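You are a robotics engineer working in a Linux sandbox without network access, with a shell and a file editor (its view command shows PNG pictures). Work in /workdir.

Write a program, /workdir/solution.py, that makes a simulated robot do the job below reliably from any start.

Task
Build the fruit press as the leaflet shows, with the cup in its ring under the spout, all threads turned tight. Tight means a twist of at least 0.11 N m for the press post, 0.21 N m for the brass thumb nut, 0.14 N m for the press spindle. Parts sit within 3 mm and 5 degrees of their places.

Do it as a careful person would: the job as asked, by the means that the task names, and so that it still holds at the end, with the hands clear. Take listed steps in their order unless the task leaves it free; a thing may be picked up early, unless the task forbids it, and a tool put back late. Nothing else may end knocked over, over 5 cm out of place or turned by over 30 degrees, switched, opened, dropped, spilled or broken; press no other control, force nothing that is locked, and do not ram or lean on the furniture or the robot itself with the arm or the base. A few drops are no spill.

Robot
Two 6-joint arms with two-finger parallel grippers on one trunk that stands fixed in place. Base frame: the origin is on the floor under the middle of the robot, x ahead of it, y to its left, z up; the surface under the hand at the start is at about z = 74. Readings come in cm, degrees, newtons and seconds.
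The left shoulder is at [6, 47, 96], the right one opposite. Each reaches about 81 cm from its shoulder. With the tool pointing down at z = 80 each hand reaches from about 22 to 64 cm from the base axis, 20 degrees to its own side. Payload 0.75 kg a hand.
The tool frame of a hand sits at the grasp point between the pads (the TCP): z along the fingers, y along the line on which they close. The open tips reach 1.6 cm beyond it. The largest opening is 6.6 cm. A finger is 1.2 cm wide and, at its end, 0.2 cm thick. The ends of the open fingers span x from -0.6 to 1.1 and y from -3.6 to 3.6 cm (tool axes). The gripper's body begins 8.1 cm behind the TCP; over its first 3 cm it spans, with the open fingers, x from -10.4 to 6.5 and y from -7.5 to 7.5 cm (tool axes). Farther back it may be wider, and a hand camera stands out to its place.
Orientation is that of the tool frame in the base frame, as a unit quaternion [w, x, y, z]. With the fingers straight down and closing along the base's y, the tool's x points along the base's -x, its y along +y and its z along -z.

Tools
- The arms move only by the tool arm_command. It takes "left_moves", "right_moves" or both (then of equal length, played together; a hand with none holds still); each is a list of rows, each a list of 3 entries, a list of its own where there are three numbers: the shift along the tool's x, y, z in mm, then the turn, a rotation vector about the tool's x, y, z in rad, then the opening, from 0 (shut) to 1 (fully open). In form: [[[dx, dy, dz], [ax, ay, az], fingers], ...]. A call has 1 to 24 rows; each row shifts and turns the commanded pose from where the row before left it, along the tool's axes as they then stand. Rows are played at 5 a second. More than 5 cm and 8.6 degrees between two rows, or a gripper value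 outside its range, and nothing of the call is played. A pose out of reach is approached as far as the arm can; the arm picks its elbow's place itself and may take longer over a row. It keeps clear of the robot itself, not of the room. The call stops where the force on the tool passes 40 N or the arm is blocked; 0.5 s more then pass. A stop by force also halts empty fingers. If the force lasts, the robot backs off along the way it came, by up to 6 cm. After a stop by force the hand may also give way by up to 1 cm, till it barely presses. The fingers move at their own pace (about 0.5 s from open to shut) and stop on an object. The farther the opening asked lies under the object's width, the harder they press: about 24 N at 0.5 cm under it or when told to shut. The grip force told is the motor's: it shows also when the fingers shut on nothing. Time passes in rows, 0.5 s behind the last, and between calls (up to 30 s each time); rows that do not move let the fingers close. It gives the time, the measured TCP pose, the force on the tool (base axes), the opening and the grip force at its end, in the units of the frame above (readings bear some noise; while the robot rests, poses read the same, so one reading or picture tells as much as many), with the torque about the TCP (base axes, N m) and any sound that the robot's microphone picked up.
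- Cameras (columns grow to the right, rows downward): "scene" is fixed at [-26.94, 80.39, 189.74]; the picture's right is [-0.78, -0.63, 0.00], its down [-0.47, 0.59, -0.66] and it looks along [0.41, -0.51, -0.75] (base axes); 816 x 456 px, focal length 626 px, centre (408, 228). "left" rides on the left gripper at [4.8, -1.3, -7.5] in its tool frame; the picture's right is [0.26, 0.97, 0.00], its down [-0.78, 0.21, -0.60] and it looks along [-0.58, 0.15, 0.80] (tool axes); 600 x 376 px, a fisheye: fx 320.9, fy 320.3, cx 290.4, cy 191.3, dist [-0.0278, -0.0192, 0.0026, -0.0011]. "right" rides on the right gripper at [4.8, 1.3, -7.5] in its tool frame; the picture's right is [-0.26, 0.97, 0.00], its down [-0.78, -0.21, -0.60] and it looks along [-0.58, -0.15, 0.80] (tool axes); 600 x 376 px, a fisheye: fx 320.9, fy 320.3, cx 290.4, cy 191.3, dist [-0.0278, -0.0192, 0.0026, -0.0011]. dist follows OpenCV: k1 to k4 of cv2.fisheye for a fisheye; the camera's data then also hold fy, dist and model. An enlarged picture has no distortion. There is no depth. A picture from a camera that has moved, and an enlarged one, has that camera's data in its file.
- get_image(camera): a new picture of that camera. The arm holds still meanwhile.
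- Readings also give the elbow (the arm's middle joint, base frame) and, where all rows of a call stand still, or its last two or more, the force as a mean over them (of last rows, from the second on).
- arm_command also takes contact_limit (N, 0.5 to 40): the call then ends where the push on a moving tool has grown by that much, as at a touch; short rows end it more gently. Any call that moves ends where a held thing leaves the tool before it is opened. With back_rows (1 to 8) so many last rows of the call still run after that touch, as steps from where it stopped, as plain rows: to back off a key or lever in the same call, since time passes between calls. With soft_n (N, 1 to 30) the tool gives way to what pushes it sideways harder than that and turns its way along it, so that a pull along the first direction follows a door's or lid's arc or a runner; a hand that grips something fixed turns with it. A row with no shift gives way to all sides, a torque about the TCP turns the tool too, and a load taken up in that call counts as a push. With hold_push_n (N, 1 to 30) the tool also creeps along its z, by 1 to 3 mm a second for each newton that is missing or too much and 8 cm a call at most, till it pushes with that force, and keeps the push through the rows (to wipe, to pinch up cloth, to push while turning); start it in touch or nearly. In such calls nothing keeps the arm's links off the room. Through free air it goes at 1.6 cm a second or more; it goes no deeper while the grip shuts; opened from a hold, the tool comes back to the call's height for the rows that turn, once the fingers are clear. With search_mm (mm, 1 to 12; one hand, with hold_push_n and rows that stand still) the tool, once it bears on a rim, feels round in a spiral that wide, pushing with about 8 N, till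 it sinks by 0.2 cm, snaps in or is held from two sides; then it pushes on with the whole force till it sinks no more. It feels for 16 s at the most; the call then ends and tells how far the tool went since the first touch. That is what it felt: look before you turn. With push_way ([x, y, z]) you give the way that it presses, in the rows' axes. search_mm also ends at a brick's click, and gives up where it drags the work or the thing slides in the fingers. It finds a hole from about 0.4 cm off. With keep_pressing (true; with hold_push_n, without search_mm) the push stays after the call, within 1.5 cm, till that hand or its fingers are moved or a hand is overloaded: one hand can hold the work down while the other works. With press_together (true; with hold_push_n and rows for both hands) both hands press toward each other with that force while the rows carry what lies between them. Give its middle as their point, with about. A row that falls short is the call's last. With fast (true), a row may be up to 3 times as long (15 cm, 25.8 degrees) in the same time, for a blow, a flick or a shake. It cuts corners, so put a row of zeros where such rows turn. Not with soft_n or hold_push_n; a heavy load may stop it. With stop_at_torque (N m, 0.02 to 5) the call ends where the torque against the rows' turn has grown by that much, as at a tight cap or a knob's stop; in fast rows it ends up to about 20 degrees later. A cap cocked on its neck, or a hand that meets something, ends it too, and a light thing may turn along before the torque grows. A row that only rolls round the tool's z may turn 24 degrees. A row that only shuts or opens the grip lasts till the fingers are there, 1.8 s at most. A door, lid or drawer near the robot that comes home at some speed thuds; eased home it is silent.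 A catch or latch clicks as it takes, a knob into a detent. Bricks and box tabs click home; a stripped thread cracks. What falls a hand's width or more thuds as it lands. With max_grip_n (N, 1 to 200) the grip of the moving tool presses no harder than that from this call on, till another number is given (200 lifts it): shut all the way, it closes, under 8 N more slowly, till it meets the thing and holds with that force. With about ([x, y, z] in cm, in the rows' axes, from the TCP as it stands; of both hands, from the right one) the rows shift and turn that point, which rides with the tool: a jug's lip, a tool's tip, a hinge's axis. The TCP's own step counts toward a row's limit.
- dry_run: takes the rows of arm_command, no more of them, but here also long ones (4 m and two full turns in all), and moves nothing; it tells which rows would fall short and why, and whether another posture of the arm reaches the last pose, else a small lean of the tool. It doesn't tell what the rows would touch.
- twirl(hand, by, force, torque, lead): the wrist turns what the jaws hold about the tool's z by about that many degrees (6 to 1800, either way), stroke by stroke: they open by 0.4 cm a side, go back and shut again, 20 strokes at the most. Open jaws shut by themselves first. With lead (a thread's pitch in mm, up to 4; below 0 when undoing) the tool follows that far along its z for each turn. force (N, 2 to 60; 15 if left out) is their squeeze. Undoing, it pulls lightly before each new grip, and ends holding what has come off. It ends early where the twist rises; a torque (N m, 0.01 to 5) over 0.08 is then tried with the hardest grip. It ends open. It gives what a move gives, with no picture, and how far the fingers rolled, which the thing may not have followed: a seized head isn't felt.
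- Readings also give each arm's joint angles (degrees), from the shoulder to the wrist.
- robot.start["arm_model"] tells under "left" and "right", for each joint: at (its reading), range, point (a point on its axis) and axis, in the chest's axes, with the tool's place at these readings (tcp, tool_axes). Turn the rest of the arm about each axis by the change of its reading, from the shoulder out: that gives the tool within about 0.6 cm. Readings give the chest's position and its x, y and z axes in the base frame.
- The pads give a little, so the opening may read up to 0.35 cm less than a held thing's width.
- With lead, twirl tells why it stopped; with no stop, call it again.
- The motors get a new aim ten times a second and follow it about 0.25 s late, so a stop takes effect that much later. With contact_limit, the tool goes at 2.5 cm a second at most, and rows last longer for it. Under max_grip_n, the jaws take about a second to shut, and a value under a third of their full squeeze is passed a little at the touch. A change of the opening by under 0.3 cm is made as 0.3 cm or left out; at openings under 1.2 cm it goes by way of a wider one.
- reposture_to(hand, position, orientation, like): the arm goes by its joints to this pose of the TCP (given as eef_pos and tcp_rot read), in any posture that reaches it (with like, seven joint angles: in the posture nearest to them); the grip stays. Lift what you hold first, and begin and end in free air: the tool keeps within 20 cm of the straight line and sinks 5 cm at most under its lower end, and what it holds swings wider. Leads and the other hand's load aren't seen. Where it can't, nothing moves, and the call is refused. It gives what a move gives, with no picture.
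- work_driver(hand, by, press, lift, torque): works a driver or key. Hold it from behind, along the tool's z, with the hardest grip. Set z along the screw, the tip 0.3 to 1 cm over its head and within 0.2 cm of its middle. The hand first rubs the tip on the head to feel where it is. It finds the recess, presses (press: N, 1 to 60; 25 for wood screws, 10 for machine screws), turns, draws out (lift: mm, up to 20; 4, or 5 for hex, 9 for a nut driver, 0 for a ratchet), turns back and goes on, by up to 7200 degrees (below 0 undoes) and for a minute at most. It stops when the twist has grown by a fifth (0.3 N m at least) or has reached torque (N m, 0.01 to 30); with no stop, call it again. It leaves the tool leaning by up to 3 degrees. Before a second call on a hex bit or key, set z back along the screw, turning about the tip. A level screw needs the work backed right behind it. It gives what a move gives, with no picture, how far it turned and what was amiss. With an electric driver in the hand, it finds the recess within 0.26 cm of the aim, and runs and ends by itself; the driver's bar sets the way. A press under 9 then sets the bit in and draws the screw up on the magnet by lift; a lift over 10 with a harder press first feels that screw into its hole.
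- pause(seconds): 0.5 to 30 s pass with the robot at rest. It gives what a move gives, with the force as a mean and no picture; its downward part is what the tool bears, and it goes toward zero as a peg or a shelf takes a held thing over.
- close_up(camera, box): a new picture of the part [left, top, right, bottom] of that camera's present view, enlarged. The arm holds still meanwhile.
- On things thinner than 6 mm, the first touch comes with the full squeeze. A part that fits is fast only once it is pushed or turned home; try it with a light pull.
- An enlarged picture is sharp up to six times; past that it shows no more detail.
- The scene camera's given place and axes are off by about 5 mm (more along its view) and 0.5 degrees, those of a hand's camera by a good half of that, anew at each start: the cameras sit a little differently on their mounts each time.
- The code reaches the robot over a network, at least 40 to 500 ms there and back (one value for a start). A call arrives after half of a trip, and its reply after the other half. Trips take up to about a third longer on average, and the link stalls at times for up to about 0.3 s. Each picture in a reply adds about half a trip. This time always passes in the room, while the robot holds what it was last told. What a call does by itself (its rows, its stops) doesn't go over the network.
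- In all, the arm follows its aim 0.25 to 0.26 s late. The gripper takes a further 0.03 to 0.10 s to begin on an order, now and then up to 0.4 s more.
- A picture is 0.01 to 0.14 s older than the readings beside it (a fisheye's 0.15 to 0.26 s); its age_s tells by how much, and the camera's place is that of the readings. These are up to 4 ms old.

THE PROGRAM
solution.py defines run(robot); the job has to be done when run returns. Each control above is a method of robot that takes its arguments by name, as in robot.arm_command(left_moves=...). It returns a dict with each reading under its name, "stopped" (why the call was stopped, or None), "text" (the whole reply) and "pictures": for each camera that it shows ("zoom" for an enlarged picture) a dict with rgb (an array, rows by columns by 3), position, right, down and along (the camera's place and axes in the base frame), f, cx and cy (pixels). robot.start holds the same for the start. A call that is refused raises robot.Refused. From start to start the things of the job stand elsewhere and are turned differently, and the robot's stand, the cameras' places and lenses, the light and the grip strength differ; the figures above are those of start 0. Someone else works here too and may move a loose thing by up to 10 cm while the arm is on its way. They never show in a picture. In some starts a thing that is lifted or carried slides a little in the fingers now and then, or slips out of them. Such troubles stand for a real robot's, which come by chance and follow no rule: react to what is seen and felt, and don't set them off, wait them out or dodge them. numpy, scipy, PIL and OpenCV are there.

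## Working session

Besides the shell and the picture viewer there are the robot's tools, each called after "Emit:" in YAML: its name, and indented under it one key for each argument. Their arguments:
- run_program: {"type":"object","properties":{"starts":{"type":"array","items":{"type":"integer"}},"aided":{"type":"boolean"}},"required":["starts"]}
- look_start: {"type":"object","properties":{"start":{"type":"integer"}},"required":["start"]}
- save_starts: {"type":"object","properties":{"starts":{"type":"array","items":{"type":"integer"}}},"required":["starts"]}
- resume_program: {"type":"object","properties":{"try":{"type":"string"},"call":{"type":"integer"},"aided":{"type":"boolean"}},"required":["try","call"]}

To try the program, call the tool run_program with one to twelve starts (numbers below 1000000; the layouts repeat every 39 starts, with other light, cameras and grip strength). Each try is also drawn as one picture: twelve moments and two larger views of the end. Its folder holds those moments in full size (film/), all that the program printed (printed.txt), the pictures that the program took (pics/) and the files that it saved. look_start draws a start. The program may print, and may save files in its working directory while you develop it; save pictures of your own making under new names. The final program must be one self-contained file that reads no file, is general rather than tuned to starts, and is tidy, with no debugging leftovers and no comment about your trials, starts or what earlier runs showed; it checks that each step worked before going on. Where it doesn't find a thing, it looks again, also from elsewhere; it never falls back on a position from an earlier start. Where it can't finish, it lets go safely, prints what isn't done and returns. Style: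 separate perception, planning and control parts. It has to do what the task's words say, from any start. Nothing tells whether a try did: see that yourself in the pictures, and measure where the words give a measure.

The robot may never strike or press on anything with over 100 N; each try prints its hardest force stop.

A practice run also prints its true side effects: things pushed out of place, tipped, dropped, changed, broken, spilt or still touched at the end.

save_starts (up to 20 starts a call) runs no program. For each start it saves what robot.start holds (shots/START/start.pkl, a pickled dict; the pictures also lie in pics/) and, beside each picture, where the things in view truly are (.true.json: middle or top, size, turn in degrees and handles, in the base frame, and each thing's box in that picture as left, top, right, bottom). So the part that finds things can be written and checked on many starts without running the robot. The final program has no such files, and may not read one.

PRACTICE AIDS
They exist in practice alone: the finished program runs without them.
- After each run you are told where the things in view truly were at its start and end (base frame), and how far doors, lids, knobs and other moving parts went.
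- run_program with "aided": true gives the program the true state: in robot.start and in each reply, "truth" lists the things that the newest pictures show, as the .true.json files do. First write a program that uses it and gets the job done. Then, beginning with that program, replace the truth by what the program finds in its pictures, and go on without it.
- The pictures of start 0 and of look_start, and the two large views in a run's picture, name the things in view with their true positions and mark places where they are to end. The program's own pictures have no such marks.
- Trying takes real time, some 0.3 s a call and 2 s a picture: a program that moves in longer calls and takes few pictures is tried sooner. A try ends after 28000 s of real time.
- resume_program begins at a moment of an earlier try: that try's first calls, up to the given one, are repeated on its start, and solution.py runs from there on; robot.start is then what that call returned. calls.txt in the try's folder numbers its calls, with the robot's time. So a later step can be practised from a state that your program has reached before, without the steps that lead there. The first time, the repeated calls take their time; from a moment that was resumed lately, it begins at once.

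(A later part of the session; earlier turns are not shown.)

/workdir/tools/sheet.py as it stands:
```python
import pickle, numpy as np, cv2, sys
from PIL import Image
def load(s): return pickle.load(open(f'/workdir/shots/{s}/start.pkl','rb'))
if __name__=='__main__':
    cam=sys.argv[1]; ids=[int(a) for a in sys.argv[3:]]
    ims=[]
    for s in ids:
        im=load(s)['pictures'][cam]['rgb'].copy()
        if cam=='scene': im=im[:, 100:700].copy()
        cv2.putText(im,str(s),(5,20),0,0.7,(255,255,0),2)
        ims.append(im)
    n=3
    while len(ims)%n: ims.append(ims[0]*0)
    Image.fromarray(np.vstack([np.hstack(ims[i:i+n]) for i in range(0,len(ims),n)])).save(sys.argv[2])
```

Emit:
run_program:
  starts: [2]
  aided: true

```text
start 2: the program ran to its end; ended at 5 s after 9 calls; force stops 0; side effects: none; picture: runs/003_start2/film.png
truly, at the start (base frame, cm): oak stave middle [41.9, 44.4, 79.7], turned -83.0 degrees; oak stave middle [42.4, 40.2, 79.7], turned -83.0 degrees; oak stave middle [43.0, 36.1, 79.7], turned -83.0 degrees; oak stave middle [43.5, 31.9, 79.7], turned -83.0 degrees; oak stave middle [44.0, 27.7, 79.7], turned -83.0 degrees; oak stave middle [47.5, 45.1, 79.7], turned -83.0 degrees; oak stave middle [48.0, 40.9, 79.7], turned -83.0 degrees; oak stave middle [48.5, 36.8, 79.7], turned -83.0 degrees; oak stave middle [49.0, 32.6, 79.7], turned -83.0 degrees; oak stave middle [49.5, 28.4, 79.7], turned -83.0 degrees; basket hoop middle [51.6, -19.8, 74.8], turned 2.0 degrees; pressing ram middle [30.0, 25.2, 79.6], turned 8.0 degrees; press yoke middle [30.9, -23.2, 75.0], turned -90.0 degrees; enamel juice cup middle [61.0, 39.1, 75.7], turned -21.0 degrees; press post middle [38.2, -16.1, 83.7], turned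 -91.0 degrees; brass thumb nut middle [38.1, -21.0, 77.5], turned -91.0 degrees
truly, at the end (base frame, cm): oak stave middle [41.9, 44.4, 79.7], turned -83.0 degrees; oak stave middle [42.4, 40.2, 79.7], turned -83.0 degrees; oak stave middle [43.0, 36.1, 79.7], turned -83.0 degrees; oak stave middle [43.5, 31.9, 79.7], turned -83.0 degrees; oak stave middle [44.0, 27.7, 79.7], turned -83.0 degrees; oak stave middle [47.5, 45.1, 79.7], turned -83.0 degrees; oak stave middle [48.0, 40.9, 79.7], turned -83.0 degrees; oak stave middle [48.5, 36.8, 79.7], turned -83.0 degrees; oak stave middle [49.0, 32.6, 79.7], turned -83.0 degrees; oak stave middle [49.5, 28.4, 79.7], turned -83.0 degrees; basket hoop middle [51.6, -19.8, 74.8], turned 2.0 degrees; pressing ram middle [30.0, 25.2, 79.6], turned 8.0 degrees; press yoke middle [30.9, -23.2, 75.0], turned -90.0 degrees; enamel juice cup middle [61.0, 39.1, 75.7], turned -21.0 degrees; press post middle [38.2, -16.1, 83.7], turned -91.0 degrees; brass thumb nut middle [38.1, -21.0, 77.5], turned -91.0 degrees
array([ 23.68, -70.9 , 158.96]), 'right': array([ 0.9302, -0.3669,  0.    ]), 'down': array([-0.2654, -0.6729, -0.6904]), 'along': array([ 0.2534,  0.6423, -0.7234]), 'f': 1866.3, 'cx': -36.6, 'cy': 334.4, 'age_s': 0.021, 'rgb': (456, 816, 3)}
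{'position': array([ 23.68, -70.9 , 158.96]), 'right': array([ 0.9302, -0.3669,  0.    ]), 'down': array([-0.2654, -0.6729, -0.6904]), 'along': array([ 0.2534,  0.6423, -0.7234]), 'f': 1866.3, 'cx': -473.6, 'cy': 182.4, 'age_s': 0.02, 'rgb': (456, 816, 3)}
{'position': array([ 23.68, -70.9 , 158.96]), 'right': array([ 0.9302, -0.3669,  0.    ]), 'down': array([-0.2654, -0.6729, -0.6904]), 'along': array([ 0.2534,  0.6423, -0.7234]), 'f': 1866.3, 'cx': -36.6, 'cy': 30.4, 'age_s': 0.041, 'rgb': (456, 816, 3)}
{'position': array([ 23.68, -70.9 , 158.96]), 'right': array([ 0.9302, -0.3669,  0.    ]), 'down': array([-0.2654, -0.6729, -0.6904]), 'along': array([ 0.2534,  0.6423, -0.7234]), 'f': 1866.3, 'cx': -359.6, 'cy': -83.6, 'age_s': 0.02, 'rgb': (456, 816, 3)}
{'position': array([ 23.68, -70.9 , 158.96]), 'right': array([ 0.9302, -0.3669,  0.    ]), 'down': array([-0.2654, -0.6729, -0.6904]), 'along': array([ 0.2534,  0.6423, -0.7234]), 'f': 1599.7, 'cx': 531.8, 'cy': 188.9, 'age_s': 0.042, 'rgb': (456, 816, 3)}
{'position': array([ 23.68, -70.9 , 158.96]), 'right': array([ 0.9302, -0.3669,  0.    ]), 'down': array([-0.2654, -0.6729, -0.6904]), 'along': array([ 0.2534,  0.6423, -0.7234]), 'f': 1244.2, 'cx': 478.9, 'cy': -81.1, 'age_s': 0.044, 'rgb': (456, 816, 3)}
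{'position': array([ 23.68, -70.9 , 158.96]), 'right': array([ 0.9302, -0.3669,  0.    ]), 'down': array([-0.2654, -0.6729, -0.6904]), 'along': array([ 0.2534,  0.6423, -0.7234]), 'f': 1493.1, 'cx': 204.3, 'cy': -127.7, 'age_s': 0.046, 'rgb': (456, 816, 3)}
{'position': array([ 23.68, -70.9 , 158.96]), 'right': array([ 0.9302, -0.3669,  0.    ]), 'down': array([-0.2654, -0.6729, -0.6904]), 'along': array([ 0.2534,  0.6423, -0.7234]), 'f': 1722.8, 'cx': 646.5, 'cy': 449.0, 'age_s': 0.018, 'rgb': (456, 816, 3)}
['Refused', '__class__', '__delattr__', '__dict__', '__dir__', '__doc__', '__eq__', '__firstlineno__', '__format__', '__ge__', '__getattr__', '__getattribute__', '__getstate__', '__gt__', '__hash__', '__init__', '__init_subclass__', '__le__', '__lt__', '__module__', '__ne__', '__new__', '__reduce__', '__reduce_ex__', '__repr__', '__setattr__', '__sizeof__', '__static_attributes__', '__str__', '__subclasshook__', '__weakref__', '_answer', '_n', 'start']
```

```bash
cd /workdir; ls -R runs/003_start2; cat runs/003_start2/calls.txt; head -c 1500 runs/003_start2/printed.txt; python3 - <<'E'
from PIL import Image
import glob, numpy as np
fs=sorted(glob.glob('runs/003_start2/pics/*zoom.png'))
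print(fs)
ims=[np.array(Image.open(f).convert('RGB')) for f in fs]
Image.fromarray(np.vstack([np.hstack(ims[1:3]),np.hstack(ims[3:5])])).save('view/a.png')
Image.fromarray(np.vstack([np.hstack(ims[5:7]),np.hstack(ims[7:9])])).save('view/b.png')
E
```

```text
runs/003_start2:
calls.txt
film
film.png
pics
printed.txt
solution.py

runs/003_start2/film:
00_0s.png
01_0s.png
02_0s.png
03_0s.png
04_0s.png
05_0s.png
06_5s.png
07_5s.png
08_5s.png
09_5s.png
10_5s.png
11_5s.png

runs/003_start2/pics:
000_left.json
000_left.png
000_right.json
000_right.png
000_scene.json
000_scene.png
001_zoom.json
001_zoom.png
002_zoom.json
002_zoom.png
003_zoom.json
003_zoom.png
004_zoom.json
004_zoom.png
005_zoom.json
005_zoom.png
006_zoom.json
006_zoom.png
007_zoom.json
007_zoom.png
008_zoom.json
008_zoom.png
009_zoom.json
009_zoom.png
1 0.2 s close_up
2 0.7 s close_up
3 1.2 s close_up
4 1.8 s close_up
5 2.3 s close_up
6 2.8 s close_up
7 3.3 s close_up
8 3.8 s close_up
9 4.3 s close_up
dict_keys(['stopped', 'text', 't', 'left_eef_pos', 'left_tcp_rot', 'left_wrist_force', 'left_ft_torque', 'left_gripper_width', 'left_gripper_force', 'left_joint angles', 'left_elbow', 'right_eef_pos', 'right_tcp_rot', 'right_wrist_force', 'right_ft_torque', 'right_gripper_width', 'right_gripper_force', 'right_joint angles', 'right_elbow', 'chest position', 'chest axes', 'truth', 'pictures', 'arm_model'])
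{'name': 'oak stave', 'centre': [41.9, 44.4, 79.7], 'size': [1.0, 2.9, 9.8], 'yaw': -83.0, 'tilt': 0, 'foot_top_z': [74.8, 84.6]}
{'name': 'oak stave', 'centre': [42.4, 40.2, 79.7], 'size': [1.0, 2.9, 9.8], 'yaw': -83.0, 'tilt': 0, 'foot_top_z': [74.8, 84.6]}
{'name': 'oak stave', 'centre': [43.0, 36.1, 79.7], 'size': [1.0, 2.9, 9.8], 'yaw': -83.0, 'tilt': 0, 'foot_top_z': [74.8, 84.6]}
{'name': 'oak stave', 'centre': [43.5, 31.9, 79.7], 'size': [1.0, 2.9, 9.8], 'yaw': -83.0, 'tilt': 0, 'foot_top_z': [74.8, 84.6]}
{'name': 'oak stave', 'centre': [44.0, 27.7, 79.7], 'size': [1.0, 2.9, 9.8], 'yaw': -83.0, 'tilt': 0, 'foot_top_z': [74.8, 84.6]}
{'name': 'oak stave', 'centre': [47.5, 45.1, 79.7], 'size': [1.0, 2.9, 9.8], 'yaw': -83.0, 'tilt': 0, 'foot_top_z': [74.8, 84.6]}
{'name': 'oak stave', 'centre': [48.0, 40.9, 79.7], 'size': [1.0, 2.9, 9.8], 'yaw': -83.0, 'tilt': 0, 'foot_top_z': [74.8, 84.6]}
{'name': 'oak stave', 'centre': [48.5, 36.8, 79.7], 'size': [1.0, 2.9, 9.8], 'yaw': -83.0, 'tilt': 0, 'foot_top_z': [74.8, 84.6]}
{'name': 'oak stave', 'centre': [49.0, 32.6, 79.7], ['runs/003_start2/pics/001_zoom.png', 'runs/003_start2/pics/002_zoom.png', 'runs/003_start2/pics/003_zoom.png', 'runs/003_start2/pics/004_zoom.png', 'runs/003_start2/pics/005_zoom.png', 'runs/003_start2/pics/006_zoom.png', 'runs/003_start2/pics/007_zoom.png', 'runs/003_start2/pics/008_zoom.png', 'runs/003_start2/pics/009_zoom.png']
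```

View /workdir/view/a.png

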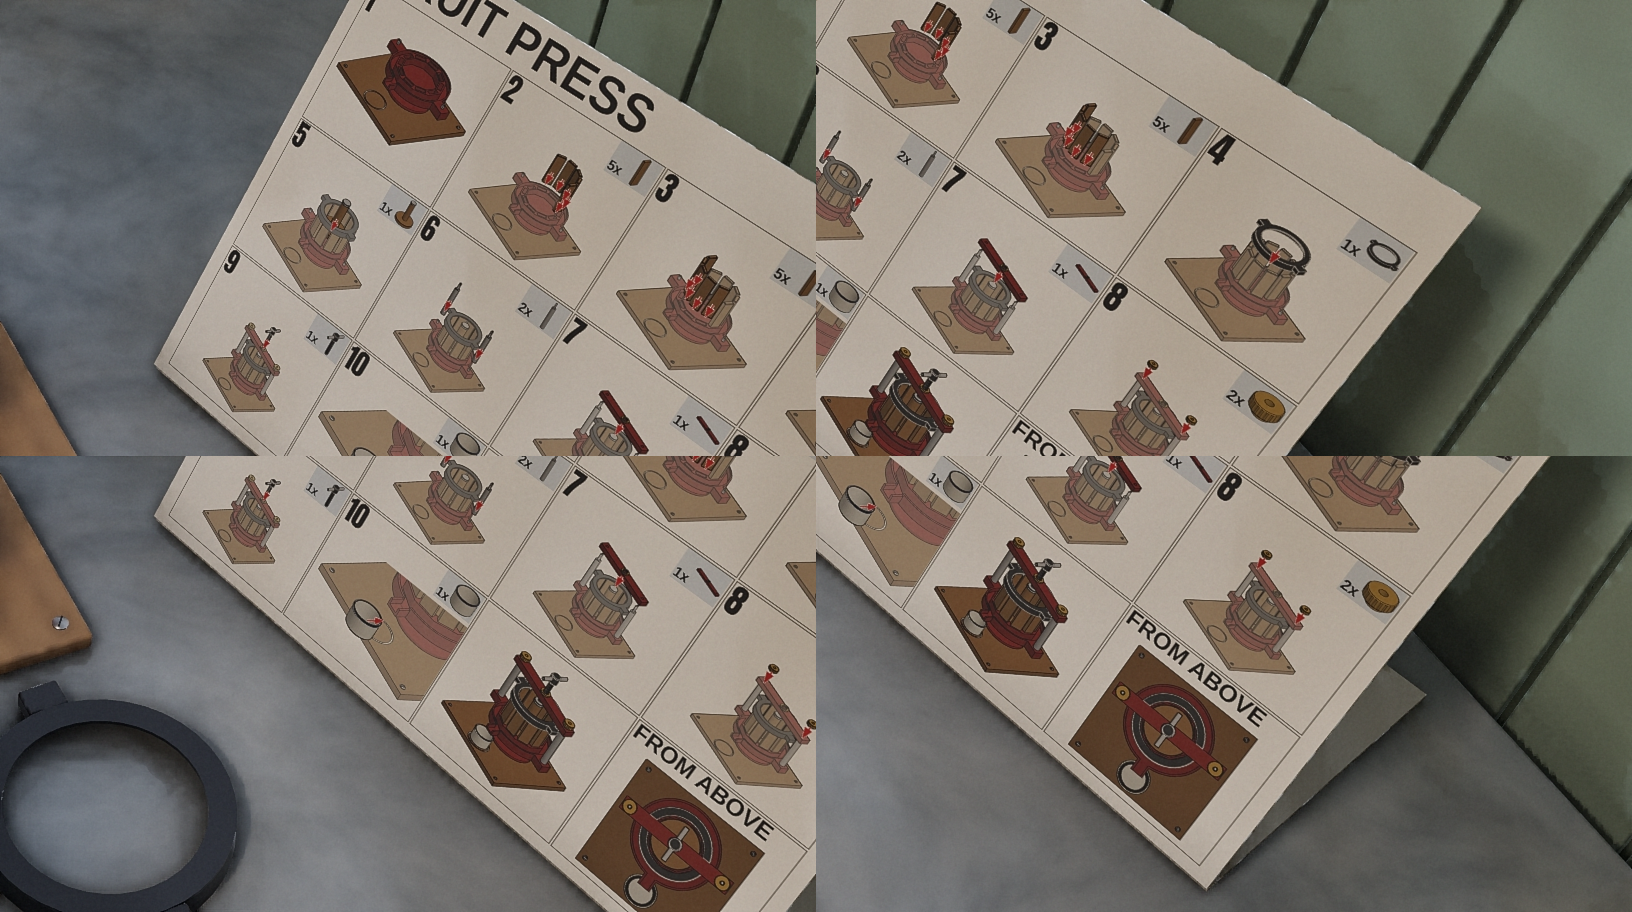

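View /workdir/view/b.png

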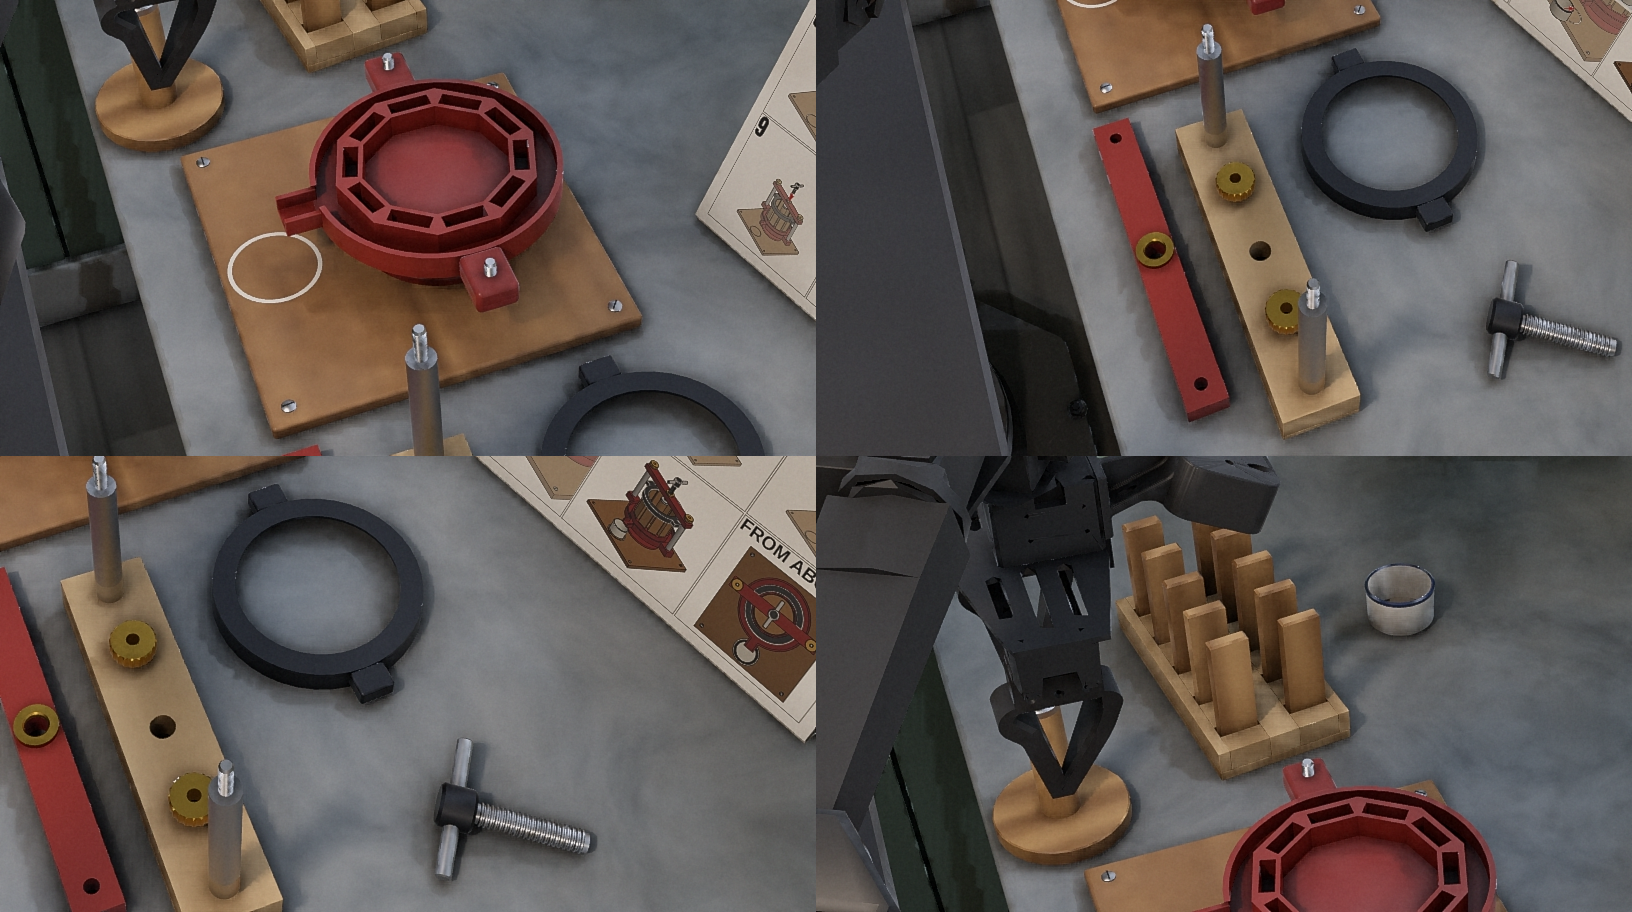

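View /workdir/runs/003_start2/film.png

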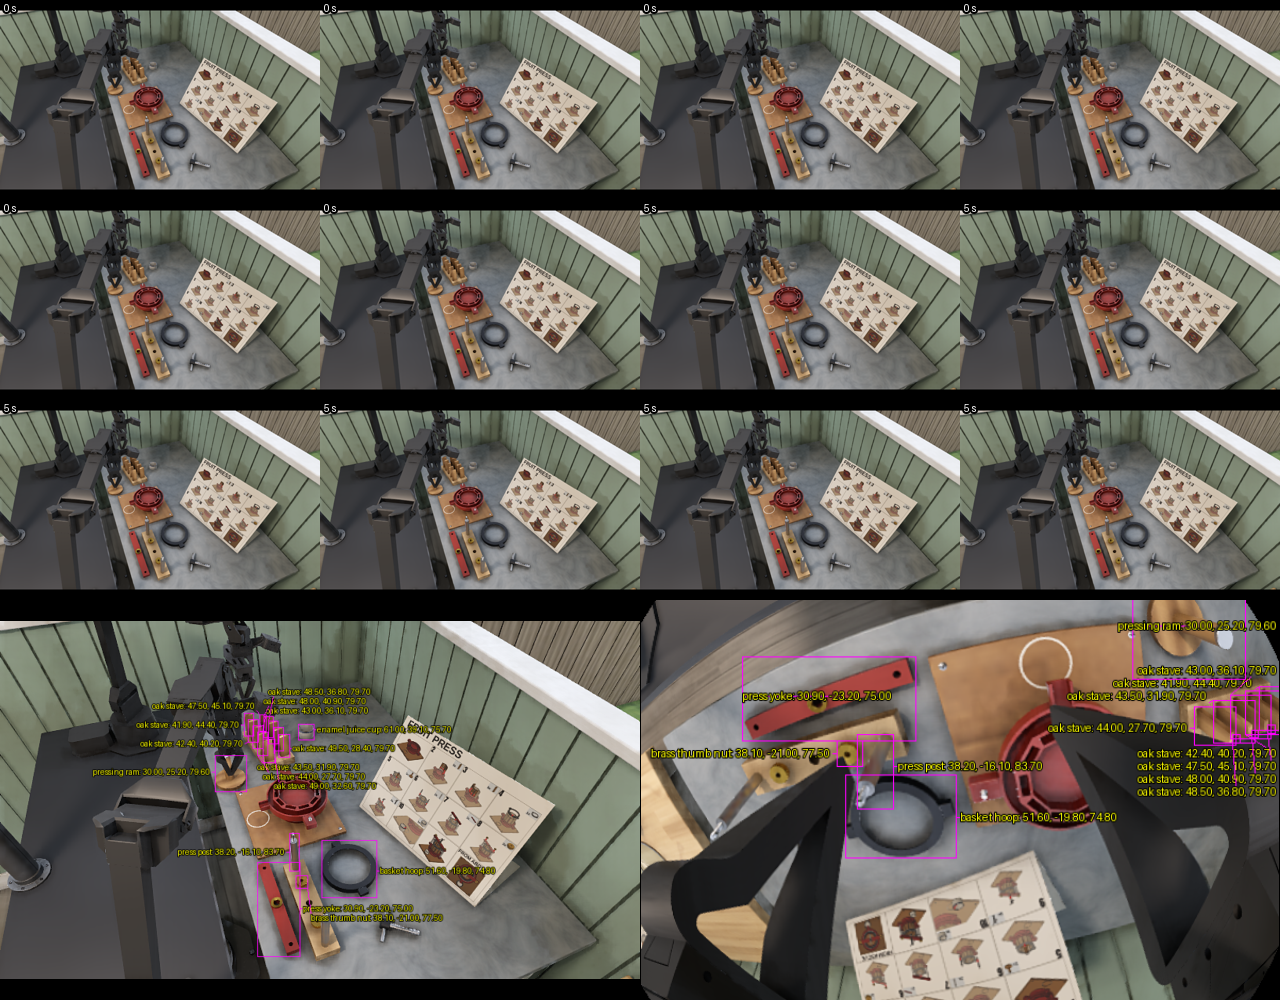

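```bash
cd /workdir; cat > tools/ortho.py <<'E'
import pickle, numpy as np, cv2, sys
from PIL import Image
from sheet import load
def project(p,P):
    d=P-p['position']; x=d@p['right']; y=d@p['down']; z=d@p['along']
    if p.get('model')=='fisheye':
        r=np.hypot(x,y)+1e-9; th=np.arctan2(r,z); k=p['dist']; t2=th*th
        td=th*(1+t2*(k[0]+t2*(k[1]+t2*(k[2]+t2*k[3]))))
        return np.stack([p['cx']+p['f']*td*x/r,p['cy']+p['fy']*td*y/r],-1)
    return np.stack([p['cx']+p['f']*x/z,p['cy']+p['f']*y/z],-1)
def ortho(p,z=74,x0=10,x1=85,y0=-65,y1=70,s=4.5):
    xs=np.arange(x1,x0,-1/s); ys=np.arange(y1,y0,-1/s)
    X,Y=np.meshgrid(xs,ys,indexing='ij')
    uv=project(p,np.stack([X,Y,X*0+z],-1)).astype(np.float32)
    return cv2.remap(p['rgb'],uv[...,0],uv[...,1],cv2.INTER_LINEAR)
if __name__=='__main__':
    cam=sys.argv[1]; ids=[int(a) for a in sys.argv[3:]]
    ims=[]
    for s in ids:
        im=ortho(load(s)['pictures'][cam])
        cv2.putText(im,str(s),(5,20),0,0.7,(255,255,0),2)
        ims.append(im)
    n=3
    while len(ims)%n: ims.append(ims[0]*0)
    Image.fromarray(np.vstack([np.hstack(ims[i:i+n]) for i in range(0,len(ims),n)])).save(sys.argv[2])
E
python3 tools/ortho.py scene view/a.png $(seq 10 24); python3 tools/ortho.py scene view/b.png $(seq 25 38)
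```

```text
(no output)
```

View /workdir/view/a.png

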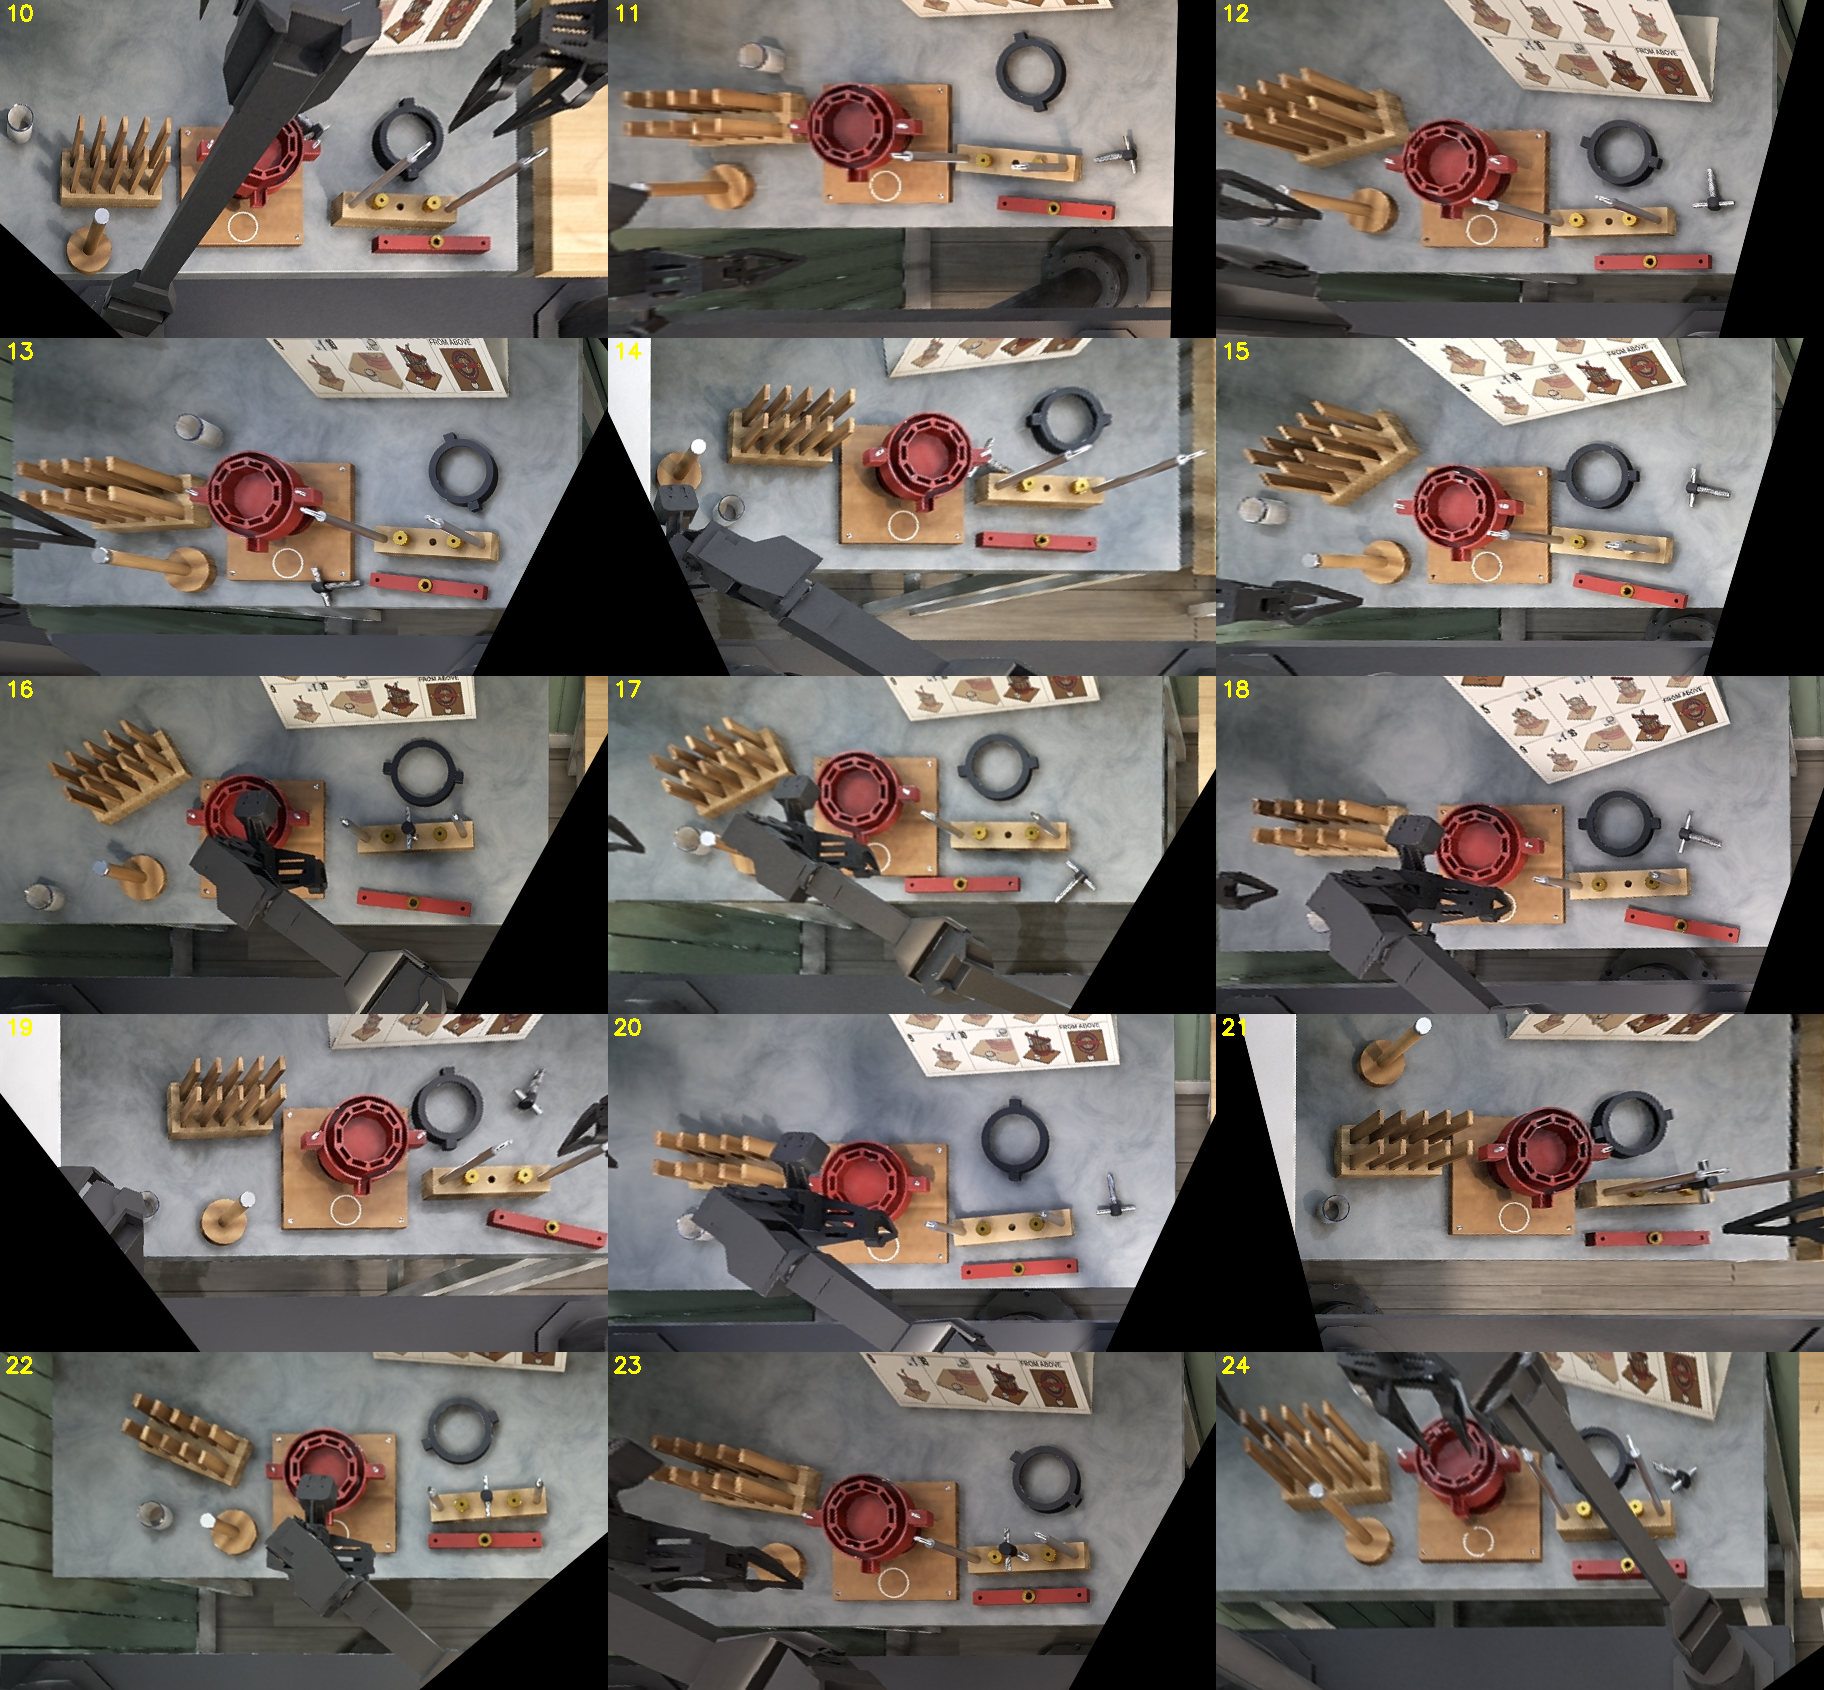

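View /workdir/view/b.png

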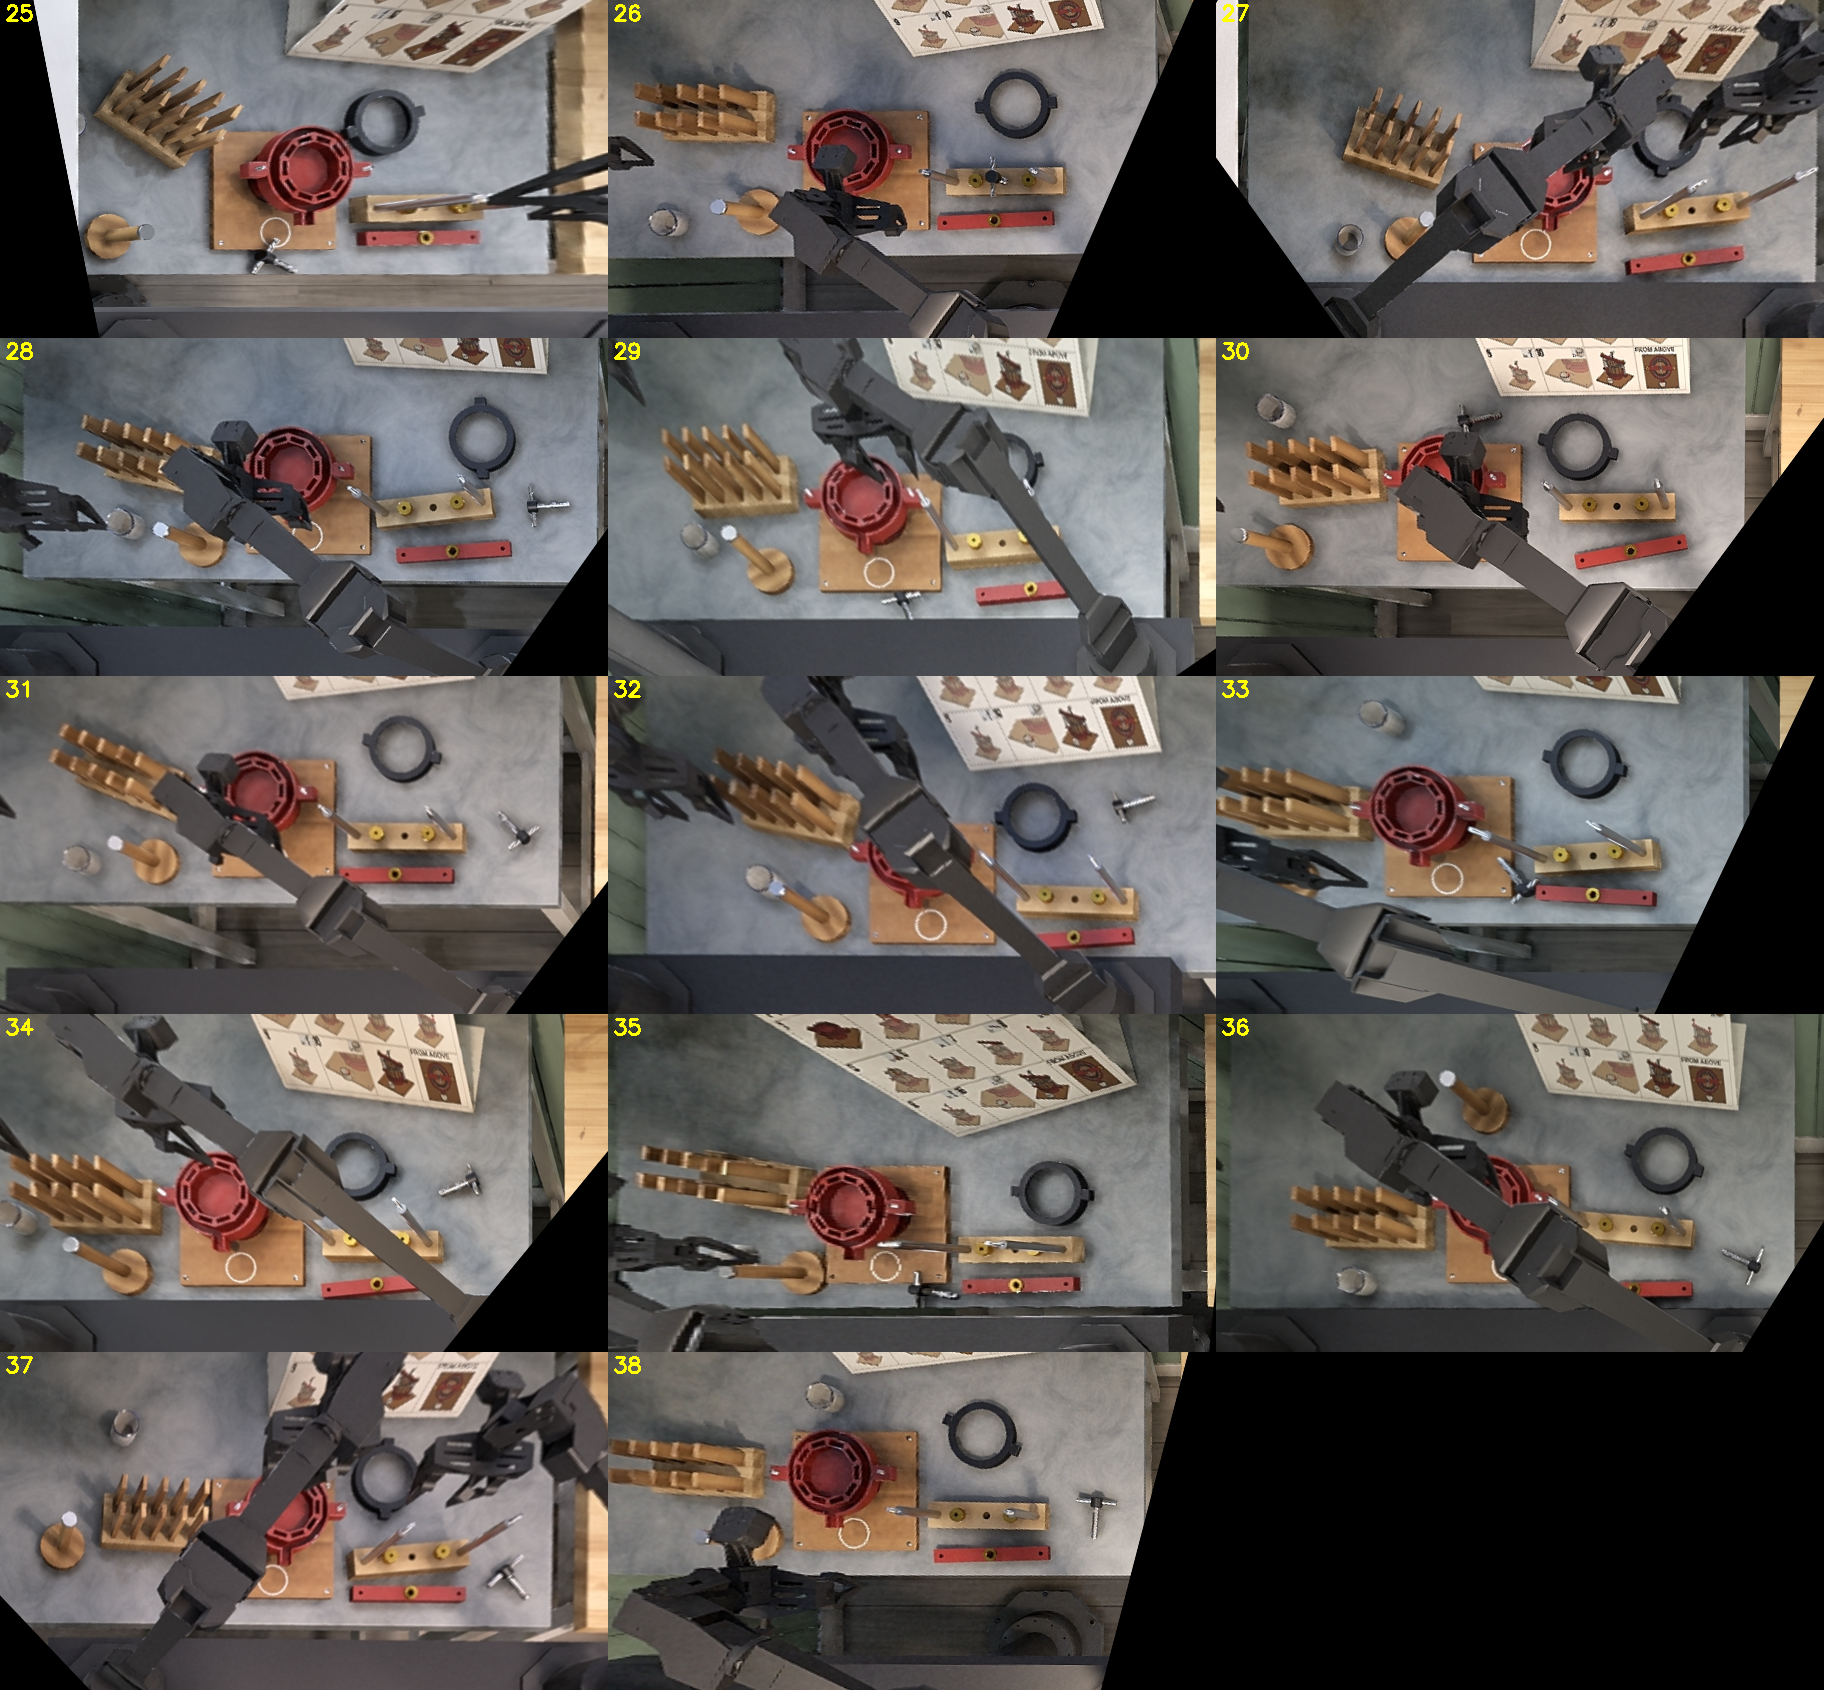

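```bash
cd /workdir; python3 - <<'E'
import pickle, numpy as np
from scipy.spatial.transform import Rotation as R
for s in range(0,39,3):
    d=pickle.load(open(f'shots/{s}/start.pkl','rb'))
    o=[]
    for c in ['left','right']:
        p=d['pictures'][c]; q=d[c+'_tcp_rot']; Rt=R.from_quat([*q[1:],q[0]]).as_matrix()
        o.append((np.round(Rt.T@(p['position']-d[c+'_eef_pos']),2),np.round(Rt.T@p['along'],3),p['f'],p['cx'],p['cy'],p['rgb'].shape[:2], p.get('dist')))
    print(s,d['left_eef_pos'],d['right_eef_pos'],d['chest position'],d['pictures']['scene']['f'],d['pictures']['scene']['rgb'].shape)
    print('   ',o[0]); print('   ',o[1])
E
cat > solution.py <<'E'
import numpy as np, time, pickle
from scipy.spatial.transform import Rotation as R
def pose(r,h):
    q=r[h+'_tcp_rot']; return np.array(r[h+'_eef_pos']),R.from_quat([*q[1:],q[0]])
def show(r,h,tag=''):
    p,Q=pose(r,h)
    rv=np.degrees((Q*R.from_quat([0,1,0,0]).inv()).as_rotvec())
    print(tag,'t',r['t'],p,rv.round(2),'F',r[h+'_wrist_force'],'T',r[h+'_ft_torque'],'w',r[h+'_gripper_width'],r[h+'_gripper_force'],r[h+'_joint angles'],list(r['pictures'].keys()) if r.get('pictures') else None,r['stopped'],flush=True)
def run(robot):
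    h='right'
    show(robot.start,h)
    t0=time.time()
    r=robot.arm_command(right_moves=[[[0,0,0],[0,0,0],1.0]]); print(r['text']); show(r,h,'zero'); print(time.time()-t0)
    r=robot.arm_command(right_moves=[[[0,0,0],[0,0,0],1.0]]); show(r,h,'zero')
    r=robot.arm_command(right_moves=[[[-30,0,20],[0,0,0],1.0]]*4); show(r,h,'+12x -8z')
    r=robot.pause(seconds=1); show(r,h,'pause')
    for ax in range(3):
        for sg in [1]*6+[-1]*8:
            d=[0,0,0]; d[ax]=sg*1.0
            r=robot.arm_command(right_moves=[[d,[0,0,0],1.0]]); show(r,h,f'{d}')
    print(time.time()-t0)
    r=robot.get_image(camera='right'); show(r,h); print(time.time()-t0)
    r=robot.close_up(camera='right',box=[0,0,600,376]); show(r,h); print(time.time()-t0)
    print({k:(v if k!='rgb' else v.shape) for k,v in r['pictures']['zoom'].items()})
    r=robot.close_up(camera='right',box=[150,50,450,238]); show(r,h); print(time.time()-t0)
    print({k:(v if k!='rgb' else v.shape) for k,v in r['pictures']['zoom'].items()})
    r=robot.dry_run(right_moves=[[[-300,0,0],[0,0,0],1.0],[[-100,0,0],[0,0,0],1.0]]); print(r)
E
```

```text
0 [39.2, 35.17, 107.28] [28.72, -2.68, 106.46] [0.01, -0.01, 96.01] 626.4 (456, 816, 3)
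    (array([ 4.8 , -1.31, -7.46]), array([-0.577,  0.153,  0.802]), 320.9, 290.4, 191.3, (376, 600), array([-0.0278, -0.0192,  0.0026, -0.0011]))
    (array([ 4.83,  1.32, -7.36]), array([-0.577, -0.154,  0.802]), 320.9, 290.4, 191.3, (376, 600), array([-0.0278, -0.0192,  0.0026, -0.0011]))
3 [30.14, 18.48, 108.91] [27.69, -8.15, 107.36] [-0.01, 0.0, 95.97] 626.4 (456, 816, 3)
    (array([ 4.78, -1.3 , -7.47]), array([-0.577,  0.153,  0.802]), 320.9, 290.4, 191.3, (376, 600), array([-0.0278, -0.0192,  0.0026, -0.0011]))
    (array([ 4.81,  1.31, -7.38]), array([-0.576, -0.153,  0.803]), 320.9, 290.4, 191.3, (376, 600), array([-0.0278, -0.0192,  0.0026, -0.0011]))
6 [25.24, 65.78, 116.7] [32.83, -12.99, 103.51] [-0.0, -0.0, 95.99] 386.4 (456, 816, 3)
    (array([ 4.79, -1.26, -7.47]), array([-0.575,  0.151,  0.804]), 320.9, 290.4, 191.3, (376, 600), array([-0.0278, -0.0192,  0.0026, -0.0011]))
    (array([ 4.82,  1.31, -7.38]), array([-0.576, -0.154,  0.803]), 320.9, 290.4, 191.3, (376, 600), array([-0.0278, -0.0192,  0.0026, -0.0011]))
9 [32.92, 12.82, 105.13] [32.69, -13.27, 104.75] [0.01, -0.01, 96.0] 626.4 (456, 816, 3)
    (array([ 4.78, -1.27, -7.44]), array([-0.577,  0.156,  0.802]), 320.9, 290.4, 191.3, (376, 600), array([-0.0278, -0.0192,  0.0026, -0.0011]))
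    (array([ 4.84,  1.31, -7.36]), array([-0.577, -0.152,  0.802]), 320.9, 290.4, 191.3, (376, 600), array([-0.0278, -0.0192,  0.0026, -0.0011]))
12 [20.64, 69.18, 103.36] [28.72, -2.93, 104.91] [0.0, 0.01, 96.0] 466.0 (456, 816, 3)
    (array([ 4.8 , -1.29, -7.43]), array([-0.576,  0.153,  0.803]), 320.9, 290.4, 191.3, (376, 600), array([-0.0278, -0.0192,  0.0026, -0.0011]))
    (array([ 4.81,  1.32, -7.41]), array([-0.575, -0.154,  0.804]), 320.9, 290.4, 191.3, (376, 600), array([-0.0278, -0.0192,  0.0026, -0.0011]))
15 [30.06, 18.61, 109.74] [28.8, -2.05, 106.06] [-0.0, -0.0, 95.98] 455.6 (456, 816, 3)
    (array([ 4.79, -1.27, -7.43]), array([-0.577,  0.153,  0.802]), 320.9, 290.4, 191.3, (376, 600), array([-0.0278, -0.0192,  0.0026, -0.0011]))
    (array([ 4.79,  1.29, -7.41]), array([-0.577, -0.152,  0.803]), 320.9, 290.4, 191.3, (376, 600), array([-0.0278, -0.0192,  0.0026, -0.0011]))
18 [34.89, 22.94, 102.74] [33.55, -10.78, 98.43] [0.0, 0.01, 95.99] 390.9 (456, 816, 3)
    (array([ 4.82, -1.28, -7.41]), array([-0.577,  0.152,  0.802]), 320.9, 290.4, 191.3, (376, 600), array([-0.0278, -0.0192,  0.0026, -0.0011]))
    (array([ 4.77,  1.28, -7.35]), array([-0.576, -0.155,  0.803]), 320.9, 290.4, 191.3, (376, 600), array([-0.0278, -0.0192,  0.0026, -0.0011]))
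21 [31.22, 16.63, 109.12] [27.54, -8.7, 105.87] [0.02, 0.0, 96.0] 511.5 (456, 816, 3)
    (array([ 4.8 , -1.29, -7.44]), array([-0.576,  0.154,  0.803]), 320.9, 290.4, 191.3, (376, 600), array([-0.0278, -0.0192,  0.0026, -0.0011]))
    (array([ 4.84,  1.31, -7.33]), array([-0.577, -0.153,  0.802]), 320.9, 290.4, 191.3, (376, 600), array([-0.0278, -0.0192,  0.0026, -0.0011]))
24 [39.7, 34.24, 101.61] [34.79, -5.63, 101.39] [0.0, 0.01, 96.0] 626.4 (456, 816, 3)
    (array([ 4.79, -1.27, -7.44]), array([-0.577,  0.154,  0.802]), 320.9, 290.4, 191.3, (376, 600), array([-0.0278, -0.0192,  0.0026, -0.0011]))
    (array([ 4.83,  1.32, -7.34]), array([-0.577, -0.153,  0.802]), 320.9, 290.4, 191.3, (376, 600), array([-0.0278, -0.0192,  0.0026, -0.0011]))
27 [32.87, 12.69, 98.39] [33.91, -9.51, 103.65] [0.01, -0.0, 96.01] 626.4 (456, 816, 3)
    (array([ 4.8 , -1.3 , -7.42]), array([-0.576,  0.154,  0.803]), 320.9, 290.4, 191.3, (376, 600), array([-0.0278, -0.0192,  0.0026, -0.0011]))
    (array([ 4.77,  1.28, -7.39]), array([-0.576, -0.152,  0.803]), 320.9, 290.4, 191.3, (376, 600), array([-0.0278, -0.0192,  0.0026, -0.0011]))
30 [34.77, 31.2, 110.89] [34.58, -6.68, 98.37] [0.0, -0.02, 96.0] 470.7 (456, 816, 3)
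    (array([ 4.83, -1.33, -7.43]), array([-0.576,  0.153,  0.803]), 320.9, 290.4, 191.3, (376, 600), array([-0.0278, -0.0192,  0.0026, -0.0011]))
    (array([ 4.78,  1.26, -7.34]), array([-0.575, -0.153,  0.804]), 320.9, 290.4, 191.3, (376, 600), array([-0.0278, -0.0192,  0.0026, -0.0011]))
33 [38.13, 40.26, 107.1] [28.85, -0.02, 103.36] [0.01, 0.0, 96.01] 626.4 (456, 816, 3)
    (array([ 4.84, -1.29, -7.44]), array([-0.577,  0.151,  0.802]), 320.9, 290.4, 191.3, (376, 600), array([-0.0278, -0.0192,  0.0026, -0.0011]))
    (array([ 4.79,  1.28, -7.4 ]), array([-0.577, -0.154,  0.802]), 320.9, 290.4, 191.3, (376, 600), array([-0.0278, -0.0192,  0.0026, -0.0011]))
36 [33.74, 24.72, 111.04] [34.83, -5.46, 98.3] [-0.01, 0.01, 96.01] 438.1 (456, 816, 3)
    (array([ 4.84, -1.29, -7.45]), array([-0.575,  0.155,  0.804]), 320.9, 290.4, 191.3, (376, 600), array([-0.0278, -0.0192,  0.0026, -0.0011]))
    (array([ 4.81,  1.24, -7.38]), array([-0.575, -0.152,  0.804]), 320.9, 290.4, 191.3, (376, 600), array([-0.0278, -0.0192,  0.0026, -0.0011]))
```

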